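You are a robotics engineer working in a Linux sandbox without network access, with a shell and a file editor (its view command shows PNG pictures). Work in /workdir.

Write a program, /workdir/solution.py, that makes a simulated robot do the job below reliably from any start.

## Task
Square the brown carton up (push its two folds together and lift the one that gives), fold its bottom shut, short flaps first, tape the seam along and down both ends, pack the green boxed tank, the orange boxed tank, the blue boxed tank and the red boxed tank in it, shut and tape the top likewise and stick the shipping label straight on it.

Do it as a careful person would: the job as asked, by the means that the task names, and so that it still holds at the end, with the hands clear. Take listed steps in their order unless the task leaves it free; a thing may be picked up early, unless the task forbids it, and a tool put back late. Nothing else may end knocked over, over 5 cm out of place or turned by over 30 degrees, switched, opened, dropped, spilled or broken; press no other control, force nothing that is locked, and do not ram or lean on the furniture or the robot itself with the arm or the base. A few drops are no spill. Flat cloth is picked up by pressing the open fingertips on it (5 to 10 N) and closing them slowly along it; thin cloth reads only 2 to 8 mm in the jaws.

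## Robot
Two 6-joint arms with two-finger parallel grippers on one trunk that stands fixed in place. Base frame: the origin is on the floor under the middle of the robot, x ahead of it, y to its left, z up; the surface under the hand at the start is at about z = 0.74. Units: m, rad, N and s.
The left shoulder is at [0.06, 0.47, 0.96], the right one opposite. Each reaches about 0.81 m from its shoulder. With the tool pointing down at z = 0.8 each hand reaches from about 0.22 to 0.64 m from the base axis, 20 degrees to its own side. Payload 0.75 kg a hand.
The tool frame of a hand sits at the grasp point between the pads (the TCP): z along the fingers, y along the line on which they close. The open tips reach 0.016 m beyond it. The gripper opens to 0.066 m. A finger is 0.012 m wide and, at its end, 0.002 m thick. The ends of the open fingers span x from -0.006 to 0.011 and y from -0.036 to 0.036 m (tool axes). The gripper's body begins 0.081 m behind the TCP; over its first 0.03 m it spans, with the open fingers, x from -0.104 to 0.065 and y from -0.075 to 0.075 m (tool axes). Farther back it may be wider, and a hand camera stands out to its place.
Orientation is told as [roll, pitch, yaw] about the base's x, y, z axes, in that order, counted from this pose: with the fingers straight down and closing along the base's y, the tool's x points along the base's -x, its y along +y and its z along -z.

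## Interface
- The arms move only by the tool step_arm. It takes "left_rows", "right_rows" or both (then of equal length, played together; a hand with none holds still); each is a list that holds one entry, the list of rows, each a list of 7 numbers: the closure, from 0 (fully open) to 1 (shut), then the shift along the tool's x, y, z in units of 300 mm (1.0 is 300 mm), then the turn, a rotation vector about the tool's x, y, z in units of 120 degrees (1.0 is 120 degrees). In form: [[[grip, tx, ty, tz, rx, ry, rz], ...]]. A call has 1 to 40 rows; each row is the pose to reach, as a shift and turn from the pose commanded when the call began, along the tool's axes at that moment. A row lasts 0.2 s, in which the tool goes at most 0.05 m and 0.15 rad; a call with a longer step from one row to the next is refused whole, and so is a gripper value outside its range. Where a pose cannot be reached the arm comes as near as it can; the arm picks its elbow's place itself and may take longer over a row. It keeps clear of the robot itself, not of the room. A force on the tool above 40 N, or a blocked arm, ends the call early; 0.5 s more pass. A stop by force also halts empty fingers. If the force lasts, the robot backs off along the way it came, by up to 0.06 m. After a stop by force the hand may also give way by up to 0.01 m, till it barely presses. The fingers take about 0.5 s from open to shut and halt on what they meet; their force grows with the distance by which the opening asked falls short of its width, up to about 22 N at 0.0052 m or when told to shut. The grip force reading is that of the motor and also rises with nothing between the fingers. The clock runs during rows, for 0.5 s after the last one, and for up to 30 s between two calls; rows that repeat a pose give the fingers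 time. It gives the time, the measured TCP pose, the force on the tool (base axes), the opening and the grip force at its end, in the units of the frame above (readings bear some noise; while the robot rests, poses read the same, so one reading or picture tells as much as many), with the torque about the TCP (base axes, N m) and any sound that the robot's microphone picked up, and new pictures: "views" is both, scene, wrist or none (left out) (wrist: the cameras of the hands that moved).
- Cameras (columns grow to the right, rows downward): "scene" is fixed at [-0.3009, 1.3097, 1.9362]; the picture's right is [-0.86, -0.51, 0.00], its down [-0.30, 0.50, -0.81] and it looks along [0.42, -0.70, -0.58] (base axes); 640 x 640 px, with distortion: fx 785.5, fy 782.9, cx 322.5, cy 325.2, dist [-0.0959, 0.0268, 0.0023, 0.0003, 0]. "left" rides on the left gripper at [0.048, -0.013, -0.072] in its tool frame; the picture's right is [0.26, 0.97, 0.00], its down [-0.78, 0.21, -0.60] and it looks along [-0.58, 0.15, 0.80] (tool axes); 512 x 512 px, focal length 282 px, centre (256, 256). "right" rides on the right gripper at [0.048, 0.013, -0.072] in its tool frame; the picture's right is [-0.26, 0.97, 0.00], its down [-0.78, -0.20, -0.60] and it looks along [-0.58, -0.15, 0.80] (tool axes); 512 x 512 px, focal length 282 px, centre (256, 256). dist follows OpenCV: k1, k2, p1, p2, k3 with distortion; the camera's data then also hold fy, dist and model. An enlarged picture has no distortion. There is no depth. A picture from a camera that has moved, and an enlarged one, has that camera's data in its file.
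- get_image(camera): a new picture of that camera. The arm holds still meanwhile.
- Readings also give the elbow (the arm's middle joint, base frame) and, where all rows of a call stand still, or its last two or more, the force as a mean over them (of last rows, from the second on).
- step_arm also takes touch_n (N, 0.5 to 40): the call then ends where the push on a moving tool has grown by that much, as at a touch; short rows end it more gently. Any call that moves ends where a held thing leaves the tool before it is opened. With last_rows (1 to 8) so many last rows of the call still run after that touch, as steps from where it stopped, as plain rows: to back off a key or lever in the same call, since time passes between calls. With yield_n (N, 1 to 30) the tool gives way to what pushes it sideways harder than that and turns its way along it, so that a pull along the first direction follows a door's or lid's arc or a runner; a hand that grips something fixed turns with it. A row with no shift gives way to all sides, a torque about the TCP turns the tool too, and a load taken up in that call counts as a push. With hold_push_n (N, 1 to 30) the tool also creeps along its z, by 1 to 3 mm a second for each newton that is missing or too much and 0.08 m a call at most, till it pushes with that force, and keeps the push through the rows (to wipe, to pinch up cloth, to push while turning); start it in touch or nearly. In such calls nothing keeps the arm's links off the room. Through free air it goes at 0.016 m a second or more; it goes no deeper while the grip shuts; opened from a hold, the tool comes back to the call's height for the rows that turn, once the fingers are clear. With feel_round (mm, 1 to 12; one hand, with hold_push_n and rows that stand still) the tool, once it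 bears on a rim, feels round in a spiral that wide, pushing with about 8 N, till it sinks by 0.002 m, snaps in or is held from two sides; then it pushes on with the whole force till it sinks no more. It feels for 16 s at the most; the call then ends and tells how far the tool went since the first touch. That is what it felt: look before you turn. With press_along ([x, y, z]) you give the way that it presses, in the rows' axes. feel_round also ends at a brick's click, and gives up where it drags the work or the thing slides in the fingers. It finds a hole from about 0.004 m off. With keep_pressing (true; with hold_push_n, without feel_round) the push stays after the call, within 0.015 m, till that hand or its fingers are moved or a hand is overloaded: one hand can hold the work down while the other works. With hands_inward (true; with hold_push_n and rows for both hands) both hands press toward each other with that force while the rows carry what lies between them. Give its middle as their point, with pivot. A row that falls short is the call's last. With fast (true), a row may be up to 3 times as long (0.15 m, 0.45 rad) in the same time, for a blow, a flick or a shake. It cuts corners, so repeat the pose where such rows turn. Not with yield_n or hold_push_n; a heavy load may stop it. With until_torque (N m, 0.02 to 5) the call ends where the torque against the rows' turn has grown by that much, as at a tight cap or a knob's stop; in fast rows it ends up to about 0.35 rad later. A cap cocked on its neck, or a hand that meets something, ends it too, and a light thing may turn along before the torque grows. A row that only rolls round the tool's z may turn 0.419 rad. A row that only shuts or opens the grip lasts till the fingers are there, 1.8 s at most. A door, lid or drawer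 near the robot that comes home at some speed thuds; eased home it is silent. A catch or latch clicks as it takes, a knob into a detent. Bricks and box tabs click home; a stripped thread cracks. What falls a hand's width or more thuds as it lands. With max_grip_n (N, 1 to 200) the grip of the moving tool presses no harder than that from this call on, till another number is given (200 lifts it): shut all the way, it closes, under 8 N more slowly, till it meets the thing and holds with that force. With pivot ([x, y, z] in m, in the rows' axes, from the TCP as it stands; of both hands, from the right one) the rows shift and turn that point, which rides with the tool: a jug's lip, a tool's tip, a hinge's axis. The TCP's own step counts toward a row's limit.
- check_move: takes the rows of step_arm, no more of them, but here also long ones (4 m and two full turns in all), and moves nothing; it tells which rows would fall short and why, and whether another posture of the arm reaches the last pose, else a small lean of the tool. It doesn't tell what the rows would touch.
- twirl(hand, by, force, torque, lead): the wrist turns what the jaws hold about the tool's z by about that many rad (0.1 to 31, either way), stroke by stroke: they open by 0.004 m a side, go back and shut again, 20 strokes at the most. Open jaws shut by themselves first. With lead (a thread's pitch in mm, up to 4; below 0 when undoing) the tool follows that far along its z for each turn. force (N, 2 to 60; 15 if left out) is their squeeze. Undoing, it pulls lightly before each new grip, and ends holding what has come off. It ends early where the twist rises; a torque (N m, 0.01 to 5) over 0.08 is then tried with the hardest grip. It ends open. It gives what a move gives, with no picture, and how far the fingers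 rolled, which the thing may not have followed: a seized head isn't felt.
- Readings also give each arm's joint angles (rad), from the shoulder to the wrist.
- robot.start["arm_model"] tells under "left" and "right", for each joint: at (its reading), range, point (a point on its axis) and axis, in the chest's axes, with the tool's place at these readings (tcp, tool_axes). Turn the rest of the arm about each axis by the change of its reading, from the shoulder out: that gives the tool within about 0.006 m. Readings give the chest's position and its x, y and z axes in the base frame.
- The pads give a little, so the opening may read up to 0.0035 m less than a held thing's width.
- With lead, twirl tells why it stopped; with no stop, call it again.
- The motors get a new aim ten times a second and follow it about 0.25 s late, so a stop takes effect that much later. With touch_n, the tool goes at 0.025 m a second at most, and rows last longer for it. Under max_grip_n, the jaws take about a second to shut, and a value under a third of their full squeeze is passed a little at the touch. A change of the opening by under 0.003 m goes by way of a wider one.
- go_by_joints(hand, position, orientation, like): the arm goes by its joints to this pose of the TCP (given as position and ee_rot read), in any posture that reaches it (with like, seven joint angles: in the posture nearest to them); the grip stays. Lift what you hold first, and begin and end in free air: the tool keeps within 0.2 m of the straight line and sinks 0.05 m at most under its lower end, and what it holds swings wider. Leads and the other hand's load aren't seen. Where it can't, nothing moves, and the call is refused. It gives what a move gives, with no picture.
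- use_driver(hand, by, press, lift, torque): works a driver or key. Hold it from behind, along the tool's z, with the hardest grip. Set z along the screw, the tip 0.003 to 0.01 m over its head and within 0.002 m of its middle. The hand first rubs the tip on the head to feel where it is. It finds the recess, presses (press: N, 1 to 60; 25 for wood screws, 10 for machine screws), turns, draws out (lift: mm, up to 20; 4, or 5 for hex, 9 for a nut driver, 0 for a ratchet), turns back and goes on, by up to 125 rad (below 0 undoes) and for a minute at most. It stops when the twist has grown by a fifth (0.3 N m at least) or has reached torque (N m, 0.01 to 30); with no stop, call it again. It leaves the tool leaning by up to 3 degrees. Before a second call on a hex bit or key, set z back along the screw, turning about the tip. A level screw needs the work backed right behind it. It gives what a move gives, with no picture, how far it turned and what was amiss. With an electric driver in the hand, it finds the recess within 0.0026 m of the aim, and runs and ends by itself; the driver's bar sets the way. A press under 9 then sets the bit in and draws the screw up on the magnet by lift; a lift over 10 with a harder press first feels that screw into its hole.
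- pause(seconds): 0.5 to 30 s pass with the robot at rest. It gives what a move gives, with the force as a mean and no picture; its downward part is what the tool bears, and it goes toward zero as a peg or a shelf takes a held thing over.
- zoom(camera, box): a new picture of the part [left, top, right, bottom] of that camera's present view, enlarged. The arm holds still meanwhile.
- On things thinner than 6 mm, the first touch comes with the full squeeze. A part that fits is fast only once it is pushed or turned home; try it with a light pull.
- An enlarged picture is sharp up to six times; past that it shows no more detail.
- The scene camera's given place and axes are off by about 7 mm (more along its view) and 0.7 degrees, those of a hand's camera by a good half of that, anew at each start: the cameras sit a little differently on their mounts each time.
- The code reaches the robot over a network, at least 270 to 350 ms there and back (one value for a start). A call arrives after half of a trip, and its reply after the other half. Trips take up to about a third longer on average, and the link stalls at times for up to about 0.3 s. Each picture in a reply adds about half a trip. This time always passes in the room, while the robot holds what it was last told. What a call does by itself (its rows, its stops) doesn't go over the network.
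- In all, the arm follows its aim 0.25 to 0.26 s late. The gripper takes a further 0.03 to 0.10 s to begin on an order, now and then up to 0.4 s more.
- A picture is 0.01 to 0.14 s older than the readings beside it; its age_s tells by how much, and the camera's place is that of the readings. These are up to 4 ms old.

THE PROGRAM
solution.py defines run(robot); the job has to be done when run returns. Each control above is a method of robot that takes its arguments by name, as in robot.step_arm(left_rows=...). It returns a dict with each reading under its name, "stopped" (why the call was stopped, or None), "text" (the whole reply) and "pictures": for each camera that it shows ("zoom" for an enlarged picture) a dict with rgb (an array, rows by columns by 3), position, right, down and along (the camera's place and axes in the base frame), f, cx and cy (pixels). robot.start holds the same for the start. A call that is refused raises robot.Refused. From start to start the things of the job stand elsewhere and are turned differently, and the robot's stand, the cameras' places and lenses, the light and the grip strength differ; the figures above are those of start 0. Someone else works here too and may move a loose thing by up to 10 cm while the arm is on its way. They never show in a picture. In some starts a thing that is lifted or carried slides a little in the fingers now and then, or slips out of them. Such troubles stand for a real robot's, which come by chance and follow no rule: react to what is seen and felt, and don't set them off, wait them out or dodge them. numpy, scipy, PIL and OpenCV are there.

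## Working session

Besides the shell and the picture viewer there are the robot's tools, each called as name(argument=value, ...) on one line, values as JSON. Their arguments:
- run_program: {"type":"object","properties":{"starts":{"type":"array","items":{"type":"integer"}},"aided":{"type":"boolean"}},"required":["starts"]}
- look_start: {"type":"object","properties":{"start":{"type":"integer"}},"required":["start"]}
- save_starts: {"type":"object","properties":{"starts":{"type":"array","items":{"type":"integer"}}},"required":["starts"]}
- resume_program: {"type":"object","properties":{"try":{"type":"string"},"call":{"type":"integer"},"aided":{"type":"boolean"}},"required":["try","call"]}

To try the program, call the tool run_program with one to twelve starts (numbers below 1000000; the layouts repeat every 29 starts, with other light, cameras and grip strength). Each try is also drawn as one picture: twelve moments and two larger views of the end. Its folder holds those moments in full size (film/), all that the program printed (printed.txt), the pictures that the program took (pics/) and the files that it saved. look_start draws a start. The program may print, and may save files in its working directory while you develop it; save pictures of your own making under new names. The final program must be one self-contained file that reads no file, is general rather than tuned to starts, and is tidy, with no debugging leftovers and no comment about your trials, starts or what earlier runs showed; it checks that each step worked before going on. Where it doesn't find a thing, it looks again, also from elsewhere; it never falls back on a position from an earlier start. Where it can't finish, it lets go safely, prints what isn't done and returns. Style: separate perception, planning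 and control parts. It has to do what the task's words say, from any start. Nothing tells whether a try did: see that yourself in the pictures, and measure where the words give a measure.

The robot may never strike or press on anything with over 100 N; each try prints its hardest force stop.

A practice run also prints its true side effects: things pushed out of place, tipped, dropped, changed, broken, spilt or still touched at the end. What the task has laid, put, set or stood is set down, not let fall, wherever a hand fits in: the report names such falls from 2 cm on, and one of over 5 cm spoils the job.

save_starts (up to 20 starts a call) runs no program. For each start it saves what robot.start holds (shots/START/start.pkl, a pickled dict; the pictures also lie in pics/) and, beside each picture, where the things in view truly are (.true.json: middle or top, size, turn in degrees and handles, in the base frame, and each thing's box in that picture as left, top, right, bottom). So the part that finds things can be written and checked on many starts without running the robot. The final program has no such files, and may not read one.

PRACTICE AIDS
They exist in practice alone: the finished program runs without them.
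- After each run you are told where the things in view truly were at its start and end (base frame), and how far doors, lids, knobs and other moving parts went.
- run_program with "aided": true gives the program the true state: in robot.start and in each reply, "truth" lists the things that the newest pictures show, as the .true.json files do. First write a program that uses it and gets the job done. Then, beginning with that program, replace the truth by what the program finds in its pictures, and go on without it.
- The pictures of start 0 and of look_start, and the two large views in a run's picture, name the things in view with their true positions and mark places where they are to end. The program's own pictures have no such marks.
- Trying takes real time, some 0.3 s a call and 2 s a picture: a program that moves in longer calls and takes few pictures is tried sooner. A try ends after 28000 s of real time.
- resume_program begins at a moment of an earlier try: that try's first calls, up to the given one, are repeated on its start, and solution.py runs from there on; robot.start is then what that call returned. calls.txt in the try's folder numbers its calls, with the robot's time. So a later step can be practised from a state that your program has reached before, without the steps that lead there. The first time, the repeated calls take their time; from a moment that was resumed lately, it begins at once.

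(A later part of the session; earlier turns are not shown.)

```bash
cd /workdir && ls -la . src exp && cat mk.sh && cat src/a_geometry.py
```

```text
.:
total 112
drwxr-xr-x  9 agent agent  4096 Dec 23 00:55 .
drwxr-xr-x 22 root  root   4096 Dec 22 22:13 ..
-rwxr-xr-x  1 agent agent   891 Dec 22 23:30 camview.py
-rw-r--r--  1 agent agent  2245 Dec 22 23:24 dry.py
drwxr-xr-x  2 agent agent  4096 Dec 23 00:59 exp
-rwxr-xr-x  1 agent agent   220 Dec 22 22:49 last.sh
-rwxr-xr-x  1 agent agent  1285 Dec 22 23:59 loc.py
-rwxr-xr-x  1 agent agent   560 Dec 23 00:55 mk.sh
-rwxr-xr-x  1 agent agent   694 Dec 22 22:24 mont.py
drwxr-xr-x  2 agent agent  4096 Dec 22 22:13 pics
drwxr-xr-x 44 agent agent  4096 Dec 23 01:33 runs
drwxr-xr-x 12 agent agent  4096 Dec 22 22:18 shots
-rw-r--r--  1 agent agent   557 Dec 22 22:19 show_truth.py
drwxr-xr-x  2 agent agent  4096 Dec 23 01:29 sim
-rw-r--r--  1 agent agent 44631 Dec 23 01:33 solution.py
drwxr-xr-x  2 agent agent  4096 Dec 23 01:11 src
drwxr-xr-x  3 agent agent  4096 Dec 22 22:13 start0
-rw-r--r--  1 agent agent  1013 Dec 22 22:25 viz.py

exp:
total 172
drwxr-xr-x 2 agent agent 4096 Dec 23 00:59 .
drwxr-xr-x 9 agent agent 4096 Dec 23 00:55 ..
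-rw-r--r-- 1 agent agent 1727 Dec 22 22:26 calib.py
-rw-r--r-- 1 agent agent 5996 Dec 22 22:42 ctl0.py
-rw-r--r-- 1 agent agent 7014 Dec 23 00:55 dev.py
-rw-r--r-- 1 agent agent 1355 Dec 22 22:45 dyn.py
-rw-r--r-- 1 agent agent 4554 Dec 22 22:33 fitcal.py
-rw-r--r-- 1 agent agent 1335 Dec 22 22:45 fitdyn.py
-rw-r--r-- 1 agent agent 1118 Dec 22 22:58 fitk.py
-rw-r--r-- 1 agent agent 2356 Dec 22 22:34 fitkin.py
-rw-r--r-- 1 agent agent 1390 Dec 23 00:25 fitsync.py
-rw-r--r-- 1 agent agent 1614 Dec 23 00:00 g1.py
-rw-r--r-- 1 agent agent 1010 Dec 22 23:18 gun1.py
-rw-r--r-- 1 agent agent 1455 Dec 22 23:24 gun2.py
-rw-r--r-- 1 agent agent 1059 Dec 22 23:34 gun3.py
-rw-r--r-- 1 agent agent  584 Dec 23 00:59 kin.py
-rw-r--r-- 1 agent agent 2273 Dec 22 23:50 pop1.py
-rw-r--r-- 1 agent agent  807 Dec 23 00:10 pop2.py
-rw-r--r-- 1 agent agent 1949 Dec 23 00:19 pop3.py
-rw-r--r-- 1 agent agent 1621 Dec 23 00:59 recs.py
-rw-r--r-- 1 agent agent  869 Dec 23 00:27 s1.py
-rw-r--r-- 1 agent agent  201 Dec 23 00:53 s2.py
-rw-r--r-- 1 agent agent  101 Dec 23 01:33 s3.py
-rw-r--r-- 1 agent agent  870 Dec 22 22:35 shape.py
-rw-r--r-- 1 agent agent 1182 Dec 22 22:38 sq1.py
-rw-r--r-- 1 agent agent 1161 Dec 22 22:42 sq2.py
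-rw-r--r-- 1 agent agent  978 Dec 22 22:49 sq3.py
-rw-r--r-- 1 agent agent 1965 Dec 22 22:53 sq4.py
-rw-r--r-- 1 agent agent 1815 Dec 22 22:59 sq5.py
-rw-r--r-- 1 agent agent 1758 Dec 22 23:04 sq6.py
-rw-r--r-- 1 agent agent 1294 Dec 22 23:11 sq7.py
-rw-r--r-- 1 agent agent 1914 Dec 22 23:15 sq8.py
-rw-r--r-- 1 agent agent 8445 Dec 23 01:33 stand.py
-rw-r--r-- 1 agent agent  420 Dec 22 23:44 t1.py
-rw-r--r-- 1 agent agent 2535 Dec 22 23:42 v1.py
-rw-r--r-- 1 agent agent 3165 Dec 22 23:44 v2.py
-rw-r--r-- 1 agent agent 3637 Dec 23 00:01 v3.py
-rw-r--r-- 1 agent agent 2621 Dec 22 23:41 w1.py

src:
total 36
drwxr-xr-x 2 agent agent  4096 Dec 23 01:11 .
drwxr-xr-x 9 agent agent  4096 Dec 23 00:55 ..
-rw-r--r-- 1 agent agent  6023 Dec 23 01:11 a_geometry.py
-rw-r--r-- 1 agent agent  4479 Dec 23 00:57 b_planning.py
-rw-r--r-- 1 agent agent 10971 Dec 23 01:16 c_control.py
#!/bin/bash
# mk.sh exp[,exp] [markfile | run call]
cd /workdir
cat src/a_geometry.py src/b_planning.py src/c_control.py exp/dev.py > solution.py
python3 - "$2" "$3" >> solution.py <<'P'
import sys,pickle,glob
a,n=sys.argv[1:]
if not a: print('RESUME=None'); sys.exit()
if n:
    f=open(glob.glob(f'runs/{a}*/marks.pkl')[0],'rb')
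    while (m:=pickle.load(f))['n']!=int(n): pass
else: m=pickle.load(open(a,'rb'))
print('RESUME=',repr(pickle.dumps(m))); print('resume at call',m['n'],file=sys.stderr)
P
for f in ${1//,/ }; do cat exp/$f.py; done >> solution.py
import re

import cv2
import numpy as np
from scipy.optimize import least_squares
from scipy.spatial.distance import cdist
from scipy.spatial.transform import Rotation

# ======================================================================
# Geometry
# ======================================================================

EX, EY, EZ = np.eye(3)
DEG = np.pi / 180


def unit(v):
    v = np.asarray(v, float)
    return v / np.linalg.norm(v)


def turn(vector):
    """Rotation matrix of a rotation vector."""
    return cv2.Rodrigues(np.asarray(vector, float))[0]


def turn_vector(matrix):
    return Rotation.from_matrix(matrix).as_rotvec()


def pose(position=(0, 0, 0), rotation=None):
    out = np.eye(4)
    out[:3, 3] = position
    if rotation is not None:
        out[:3, :3] = rotation
    return out


def inverse(frame):
    return pose(-frame[:3, :3].T @ frame[:3, 3], frame[:3, :3].T)


def apply(frame, points):
    return np.asarray(points, float) @ frame[:3, :3].T + frame[:3, 3]


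def shifted(frame, offset):
    return pose(frame[:3, 3] + offset, frame[:3, :3])


def about(point, vector):
    """The motion that turns by a rotation vector about a point."""
    point, rotation = np.asarray(point, float), turn(vector)
    return pose(point - rotation @ point, rotation)


def axes(z, x=None, y=None):
    """Rotation with the given z axis, and its x or y axis as near as may be to the given one."""
    z = unit(z)
    if x is None:
        x = np.cross(y, z)
    x = unit(np.asarray(x, float) - z * (z @ x))
    return np.c_[x, np.cross(z, x), z]


def blend(a, b, share):
    step = turn_vector(a[:3, :3].T @ b[:3, :3])
    return pose(a[:3, 3] + share * (b[:3, 3] - a[:3, 3]), a[:3, :3] @ turn(share * step))


def apart(a, b):
    """Distance and angle between two poses."""
    return (np.linalg.norm(a[:3, 3] - b[:3, 3]),
            np.linalg.norm(turn_vector(a[:3, :3].T @ b[:3, :3])))


def wrap(angle, period=2 * np.pi):
    return (angle + period / 2) % period - period / 2


def heading(azimuth, dip=0.0):
    """Unit vector with this azimuth that points `dip` below the horizon."""
    return np.array([np.cos(azimuth) * np.cos(dip), np.sin(azimuth) * np.cos(dip), -np.sin(dip)])


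# ======================================================================
# Arm kinematics
# ======================================================================

HANDS = ("left", "right")
SHOULDER = {"left": np.array([0.06, 0.47, 0.96]), "right": np.array([0.06, -0.47, 0.96])}
UPPER_ARM, ELBOW_BEND, FOREARM, HAND_LENGTH = 0.30585, 0.19596, 0.3, 0.1997
JOINT_LOW = np.array([-3.054, -1.815, 0.2, -3.054, -1.832, -3.054])
JOINT_HIGH = np.array([3.054, 1.221, 3.106, 3.054, 2.199, 3.054])
JOINT_SIGN = {"left": np.array([-1, 1, 1, -1, 1, -1]), "right": np.ones(6)}
JOINT_AXIS = (EZ, EY, EY, EZ, EY, EZ)
LINK = (np.zeros(3), UPPER_ARM * np.array([np.sin(ELBOW_BEND), 0, np.cos(ELBOW_BEND)]),
        FOREARM * EZ, np.zeros(3), np.zeros(3), HAND_LENGTH * EZ)


def joints_from_reading(hand, angles):
    return np.delete(np.asarray(angles, float), 2) * JOINT_SIGN[hand]


def joints_to_reading(hand, q):
    return np.insert(q * JOINT_SIGN[hand], 2, 0.0).tolist()


def link_frames(hand, q):
    """Frames of the six links, each at its joint, and that of the tool."""
    position, rotation, frames = SHOULDER[hand], np.eye(3), []
    for angle, axis, link in zip(q, JOINT_AXIS, LINK):
        rotation = rotation @ turn(axis * angle)
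        frames.append(pose(position, rotation))
        position = position + rotation @ link
    return frames + [pose(position, rotation)]


def forward(hand, q):
    return link_frames(hand, q)[-1]


def postures(hand, tool):
    """Both wrist postures for a tool pose, and the reach that is left over (below 0: too far)."""
    wrist = tool[:3, 3] - HAND_LENGTH * tool[:3, 2] - SHOULDER[hand]
    distance = np.linalg.norm(wrist)
    bend = np.arccos(np.clip((distance ** 2 - UPPER_ARM ** 2 - FOREARM ** 2) / (2 * UPPER_ARM * FOREARM), -1, 1))
    lean = np.arctan2(np.hypot(wrist[0], wrist[1]), wrist[2])
    lean -= np.arctan2(FOREARM * np.sin(bend), UPPER_ARM + FOREARM * np.cos(bend))
    arm = [np.arctan2(wrist[1], wrist[0]), lean - ELBOW_BEND, bend + ELBOW_BEND]
    r = (turn(EZ * arm[0]) @ turn(EY * (arm[1] + arm[2]))).T @ tool[:3, :3]
    roll, pitch, spin = np.arctan2(r[1, 2], r[0, 2]), np.arccos(np.clip(r[2, 2], -1, 1)), np.arctan2(r[2, 1], -r[2, 0])
    both = [np.array(arm + [roll, pitch, spin]), np.array(arm + [wrap(roll + np.pi), -pitch, wrap(spin + np.pi)])]
    return both, UPPER_ARM + FOREARM - distance


def nearest_posture(hand, tool, near):
    """Joint angles for a tool pose that continue from `near`; they may lie out of range."""
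    both, spare = postures(hand, tool)
    both = [near + wrap(q - near) for q in both]
    return min(both, key=lambda q: np.abs(q - near).sum()), spare


def joint_room(q):
    return min((q - JOINT_LOW).min(), (JOINT_HIGH - q).min())


def follow(hand, q, tools):
    """Joint angles along a path of tool poses from q on, and the least room (rad) that they leave."""
    trail, room = [], np.inf
    for a, b in zip(tools[:1] + tools, tools):
        count = int(max(np.divide(apart(a, b), (0.04, 0.2)))) + 1
        for k in range(count):
            after, spare = nearest_posture(hand, blend(a, b, (k + 1) / count), q)
            room = min(room, joint_room(after), 10 * (spare - 0.02), 0.9 - np.abs(after - q).max())
            q = after
            trail.append(q)
    return trail, room


def best_posture(hand, tools):
    """The posture at the first pose from which the whole path is easiest, and the room it leaves."""
    return max(((q, follow(hand, q, tools)[1]) for q in postures(hand, tools[0])[0]), key=lambda pair: pair[1])


TOOL_DOWN = np.diag([-1.0, 1.0, -1.0])


def rotation_from_reading(rpy):
    return Rotation.from_euler("xyz", rpy).as_matrix() @ TOOL_DOWN


def rotation_to_reading(rotation):
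    return Rotation.from_matrix(rotation @ TOOL_DOWN).as_euler("xyz").tolist()
```

```bash
cd /workdir && cat src/b_planning.py src/c_control.py
```

```text
# ======================================================================
# Planning: free travel
# ======================================================================

TRAVEL_MARGIN = 0.025
TRAVEL_WEIGHT = np.array([0.5, 0.5, 0.4, 0.15, 0.2, 0.1])   # m that the hand's parts go for each rad


def block(low, high, frame=np.eye(4)):
    """An obstacle: the box between two corners given in a frame."""
    return inverse(frame @ pose(np.add(low, high) / 2)), np.abs(np.subtract(high, low)) / 2


def hand_spheres(hand, opening):
    """Spheres (x, y, z, radius in the tool frame) that cover a hand."""
    fingers = [(0.002, side * (opening / 2 + out), z, radius) for side in (-1, 1)
               for out, z, radius in ((0.002, 0.008, 0.01), (0.007, -0.015, 0.016), (0.012, -0.048, 0.028))]
    rail = [(0, y, -0.084, 0.026) for y in (-0.055, -0.02, 0.02, 0.055)]
    camera = (0.053, 0.015 if hand == "right" else -0.015, -0.08, 0.02)
    return np.array(fingers + rail + [camera, (0, 0, -0.135, 0.044), (-0.08, 0, -0.115, 0.038), (0, 0, -0.195, 0.046)])


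def arm_spheres(hand, qs, on_tool):
    """Centres of the spheres that cover an arm, for each row of joint angles, and their radii."""
    position, rotation, joints = np.tile(SHOULDER[hand], (len(qs), 1)), np.eye(3), []
    for angles, axis, link in zip(np.transpose(qs), JOINT_AXIS, LINK):
        rotation = rotation @ Rotation.from_rotvec(np.outer(angles, axis)).as_matrix()
        position = position + rotation @ link
        joints.append(position)
    forearm = np.linspace(joints[1], joints[2], 6, endpoint=False, axis=1)
    tool = position[:, None] + on_tool[:, :3] @ rotation.transpose(0, 2, 1)
    return np.concatenate([forearm, tool], axis=1), np.r_[np.full(6, 0.04), on_tool[:, 3]]


def gaps_to(centres, radii, blocks, spheres):
    """For each placing of an arm, its distance from each block and from a cluster of spheres."""
    gaps = [np.linalg.norm(np.maximum(np.abs(apply(back, centres)) - half, 0), axis=2) for back, half in blocks]
    gaps.append((cdist(centres.reshape(-1, 3), spheres[0][0]) - spheres[1]).min(axis=1).reshape(centres.shape[:2]))
    return (np.array(gaps) - radii).min(axis=2).T


def joint_line(a, b, step):
    return np.linspace(a, b, int(np.linalg.norm((b - a) * TRAVEL_WEIGHT) / step) + 2)


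def plan_travel(start, end, gaps):
    """Corners of a short path in joint space along which `gaps` stay wide, or None."""
    ends = np.array([start, end])
    at_ends = gaps(ends)

    def free(qs):
        away = cdist(qs * TRAVEL_WEIGHT, ends * TRAVEL_WEIGHT)
        needed = np.minimum((at_ends - 0.004 + 0.15 * away[:, :, None]).min(axis=1), TRAVEL_MARGIN)
        return (gaps(qs) >= needed).all(axis=1)

    def joined(a, b):
        return free(joint_line(a, b, 0.015)).all()

    if joined(start, end):
        return ends
    random = np.random.default_rng(0)
    for spread in (0.1, 0.15, 0.25):
        nodes = start + random.choice([0, 0.25, 0.5, 0.75, 1], (250, 1)) * (end - start)
        nodes += random.normal(size=nodes.shape) * random.uniform(0, spread, (250, 1)) / np.maximum(TRAVEL_WEIGHT, 0.25)
        nodes = np.clip(nodes, JOINT_LOW + 0.1, JOINT_HIGH - 0.1)
        nodes = nodes[free(nodes) & (nodes[:, 4] * np.sign(end[4]) >= min(0.3, *np.abs(ends[:, 4])))]
        firsts = np.array([start] + [node for node in nodes if joined(start, node)])
        seconds = np.array([end] + [node for node in nodes if joined(node, end)])
        a, b = firsts * TRAVEL_WEIGHT, seconds * TRAVEL_WEIGHT
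        lengths = cdist(a, a[:1]) + cdist(a, b) + cdist(b[:1], b)
        order = np.argsort(lengths, axis=None)
        for pair in order[np.unique(np.geomspace(1, len(order), 600).astype(int)) - 1]:
            first, second = firsts[pair // len(b)], seconds[pair % len(b)]
            if joined(first, second):
                return tighten([start, first, second, end], joined)
    return None


def tighten(corners, joined):
    """Pull a path taut, as far as its corners stay joined."""
    for _ in range(2):
        corners = corners[:1] + [q for a, b in zip(corners, corners[1:]) for q in ((a + b) / 2, b)]
        for share in (1, 0.5, 1, 0.5, 0.25, 0.5):
            for k in range(1, len(corners) - 1):
                moved = corners[k] + share * ((corners[k - 1] + corners[k + 1]) / 2 - corners[k])
                if joined(corners[k - 1], moved) and joined(moved, corners[k + 1]):
                    corners[k] = moved
    return corners


# ======================================================================
# Control: the arms
# ======================================================================

CAMERA_MOUNT = {"left": pose([0.0485, -0.013, -0.0725], turn([-0.5437, -0.418, 1.265])),
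                "right": pose([0.0482, 0.013, -0.072], turn([-0.4476, -0.5825, 1.76]))}
STIFFNESS = np.array([62, 240, 210, 78, 37, 12.0])               # N m / rad
SAG_STIFFNESS = np.array([43, 380, 330, 60, 150, 30])            # the same, against the arm's own weight
FRICTION_PLAY = np.array([0.003, 0.011, 0.009, 0.001, 0.0, 0.003])  # rad by which friction holds a joint back
LINK_MASSES = ((1, 0.79, (0.02, 0, 0.2)), (2, 0.73, (0, 0, 0.186)), (5, 0.72, (-0.008, 0, 0.1)))
ROW_TIME, ROW_SHIFT, ROW_TURN, CALL_ROWS = 0.2, 0.0495, 0.148, 40
FULL_OPENING = 0.066
OTHER = {"left": "right", "right": "left"}


class Trouble(Exception):
    """A step can't be done."""


def joint_torques(frames, point, force, last=5):
    """Joint torques caused by a force at a point of link `last`."""
    torques = np.zeros(6)
    for j in range(last + 1):
        torques[j] = np.cross(point - frames[j][:3, 3], force) @ (frames[j][:3, :3] @ JOINT_AXIS[j])
    return torques


class Arm:
    """One arm: what it reads, where it truly is, and what to command to get it somewhere."""

    def __init__(self, hand, reply):
        self.hand = hand
        self.zero = np.zeros(6)             # true minus read joint angles
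        self.mount = CAMERA_MOUNT[hand]
        self.play = FRICTION_PLAY.copy()
        self.side = np.zeros(6)             # the way each joint moved last
        self.trim = np.zeros(6)             # learnt correction of the command
        self.load = (0.0, np.zeros(3))      # mass held and its centre in the tool frame
        self.cargo = np.zeros((0, 4))       # spheres that cover what it holds
        self.push = np.zeros(3)             # force that the tool is to exert
        self.opening = FULL_OPENING
        self.read(reply)
        self.aim = self.q.copy()
        self.command = forward(hand, self.reading)
        self.unsure = True                  # the commanded pose is only an estimate

    def read(self, reply):
        self.reading = joints_from_reading(self.hand, reply[self.hand + "_joint angles"])
        self.width = reply[self.hand + "_width"]
        self.force = np.array(reply[self.hand + "_ft_force"])

    @property
    def q(self):
        return self.reading + self.zero

    @property
    def tool(self):
        return forward(self.hand, self.q)

    @property
    def goal(self):
        return forward(self.hand, self.aim)

    def spheres(self, qs):
        return arm_spheres(self.hand, qs, np.vstack([hand_spheres(self.hand, self.width), self.cargo]))

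    def command_for(self, q, side, push):
        frames = link_frames(self.hand, q)
        own = sum(joint_torques(frames, apply(frames[link], centre), -9.81 * mass * EZ, link)
                  for link, mass, centre in LINK_MASSES)
        outer = joint_torques(frames, apply(frames[-1], self.load[1]), 9.81 * self.load[0] * EZ)
        outer += joint_torques(frames, frames[-1][:3, 3], push)
        return forward(self.hand, q - self.zero - own / SAG_STIFFNESS + outer / STIFFNESS + side * self.play + self.trim)

    def rows_for(self, tools, pushes):
        """(joint aim, friction side, command) for each wanted tool pose."""
        q, side, rows = self.aim, self.side, []
        for tool, push in zip(tools, pushes):
            after, _ = nearest_posture(self.hand, tool, q)
            side = np.clip(side + (after - q) / 0.002, -1, 1)
            q = after
            rows.append((q, side, self.command_for(q, side, push)))
        return rows

    def encode(self, rows):
        back, closure = inverse(self.command), float(1 - self.opening / FULL_OPENING)
        steps = [back @ command for _, _, command in rows]
        return [[closure, *(step[:3, 3] / 0.3).tolist(), *(turn_vector(step[:3, :3]) / (120 * DEG)).tolist()]
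                for step in steps]

    def cut_short(self, rows, why):
        """Take over the commanded pose that the robot has set after a call that ended early."""
        corners = [self.command] + [command for _, _, command in rows]
        self.command = here = forward(self.hand, self.reading)
        if "left the tool" in why:
            self.command = self.command_for(self.q, np.zeros(6), self.push / 2)
        elif "row's line" in why:
            line = [blend(a, b, share) for a, b in zip(corners, corners[1:]) for share in np.linspace(0, 1, 11)]
            self.command = min(line, key=lambda command: np.linalg.norm(command[:3, 3] - here[:3, 3]))
        self.aim, self.unsure = self.q, True


class Rig:
    """Both arms and the cameras."""

    def __init__(self, robot):
        self.robot = robot
        self.arms = {hand: Arm(hand, robot.start) for hand in HANDS}
        self.slips = 0

    def __getitem__(self, hand):
        return self.arms[hand]

    def take(self, reply):
        for arm in self.arms.values():
            arm.read(reply)
        return reply

    def jump(self, hand, tool, like=None):
        """Go by the joints; afterwards the commanded pose is known exactly."""
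        arm = self[hand]
        q = postures(hand, tool)[0][0] if like is None else nearest_posture(hand, tool, like)[0]
        arm.trim, arm.push = np.zeros(6), np.zeros(3)
        side = np.clip(arm.side + (q - arm.aim) / 0.002, -1, 1)
        command = arm.command_for(q, side, arm.push)
        self.take(self.robot.go_by_joints(hand=hand, position=command[:3, 3].tolist(),
                                          orientation=rotation_to_reading(command[:3, :3]),
                                          like=joints_to_reading(hand, q)))
        arm.aim, arm.side, arm.command, arm.unsure = q, side, command, False

    def sync(self, *hands):
        """In free air, make sure of the commanded poses."""
        for arm in map(self.arms.get, hands):
            if arm.unsure:
                self.jump(arm.hand, arm.goal, like=arm.aim)

    def travel(self, hand, tool, blocks, **options):
        """Take a hand to a pose round the blocks and the other arm."""
        self.sync(hand)
        arm, other = self[hand], self[OTHER[hand]]
        beside = other.spheres([other.q])
        corners = plan_travel(arm.aim, postures(hand, tool)[0][0], lambda qs: gaps_to(*arm.spheres(qs), blocks, beside))
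        if corners is None:
            raise Trouble(f"there is no free way for the {hand} hand")
        path = [forward(hand, q) for a, b in zip(corners, corners[1:]) for q in joint_line(a, b, 0.015)[1:]]
        return self.move({hand: path}, push={hand: np.zeros(3)}, **options)

    def move(self, paths, speed=0.2, spin=0.65, opening=None, push=None, rest=0, **options):
        """Lead the hands through their lists of tool poses, in step. Returns why it stopped, or None."""
        paths = {hand: [path] if isinstance(path, np.ndarray) else list(path) for hand, path in paths.items()}
        for hand, width in (opening or {}).items():
            self[hand].opening = width
            paths.setdefault(hand, [self[hand].goal] * max(map(len, paths.values()), default=1))
        tools = sample_paths({hand: [self[hand].goal] + path for hand, path in paths.items()}, speed, spin)
        rows = {}
        for hand, path in tools.items():
            arm = self[hand]
            wanted = np.asarray((push or {}).get(hand, arm.push), float)
            rows[hand] = arm.rows_for(path, [wanted] * len(path))
            rows[hand] += rows[hand][-1:] * rest
            arm.push = wanted
        return self.play(rows, options)

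    def split(self, rows):
        """Cut rows that are longer than the robot takes."""
        out = {hand: [] for hand in rows}
        last = {hand: self[hand].command for hand in rows}
        for step in zip(*rows.values()):
            step = dict(zip(rows, step))
            gaps = np.array([apart(last[hand], row[2]) for hand, row in step.items()])
            parts = int((gaps / [ROW_SHIFT, ROW_TURN]).max()) + 1
            for hand, (q, side, command) in step.items():
                out[hand] += [(q, side, blend(last[hand], command, (k + 1) / parts)) for k in range(parts)]
                last[hand] = command
        return out

    def play(self, rows, options):
        """Send rows, call by call. A slip of what is held is noted, and the rows go on."""
        while any(rows.values()):
            rows = self.split(rows)
            part = {hand: all_rows[:CALL_ROWS] for hand, all_rows in rows.items()}
            arguments = {hand + "_rows": [self[hand].encode(some)] for hand, some in part.items()}
            reply = self.take(self.robot.step_arm(**arguments, **options))
            stopped, done = reply["stopped"], CALL_ROWS
            for hand, some in part.items():
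                if stopped or "out of reach" in reply["text"]:
                    self[hand].cut_short(some, stopped or "")
                else:
                    self[hand].aim, self[hand].side, self[hand].command = some[-1]
            if "out of reach" in reply["text"]:
                raise Trouble("a hand can't reach where it has to go")
            if stopped and "left the tool" in stopped:
                self.slips += 1
                done = int(re.search(r"row (\d+)|$", stopped).group(1) or CALL_ROWS)
            elif stopped and "touch_n" in options:
                return stopped
            elif stopped:
                raise Trouble(stopped)
            rows = {hand: all_rows[done:] or all_rows[-1:] * bool(stopped) for hand, all_rows in rows.items()}
        return None

    def settle(self, *hands, within=0.0012, tries=3):
        """In free air, bring the hands onto their goals by the readings."""
        for _ in range(tries):
            off = [hand for hand in hands if apart(self[hand].tool, self[hand].goal)[0] > within]
            if not off:
                return
            for arm in map(self.arms.get, off):
                short = arm.aim - arm.q
                arm.trim = arm.trim + short
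                arm.side = np.where(np.abs(short) > 0.002, np.sign(short), arm.side)
            self.move({hand: self[hand].goal for hand in off})


def sample_paths(paths, speed, spin):
    """One pose a row for each hand, at an even pace along paths with equally many corners."""
    times = [0.0]
    for k in range(1, len(next(iter(paths.values())))):
        gaps = np.array([apart(path[k - 1], path[k]) for path in paths.values()])
        times.append(times[-1] + (gaps / [speed, spin]).max() + 1e-6)
    count = int(np.ceil(times[-1] / ROW_TIME))
    places = np.interp(np.linspace(0, times[-1], count + 1)[1:], times, np.arange(len(times)))
    legs = np.minimum(places.astype(int), len(times) - 2)
    return {hand: [blend(path[k], path[k + 1], place - k) for k, place in zip(legs, places)]
            for hand, path in paths.items()}
```

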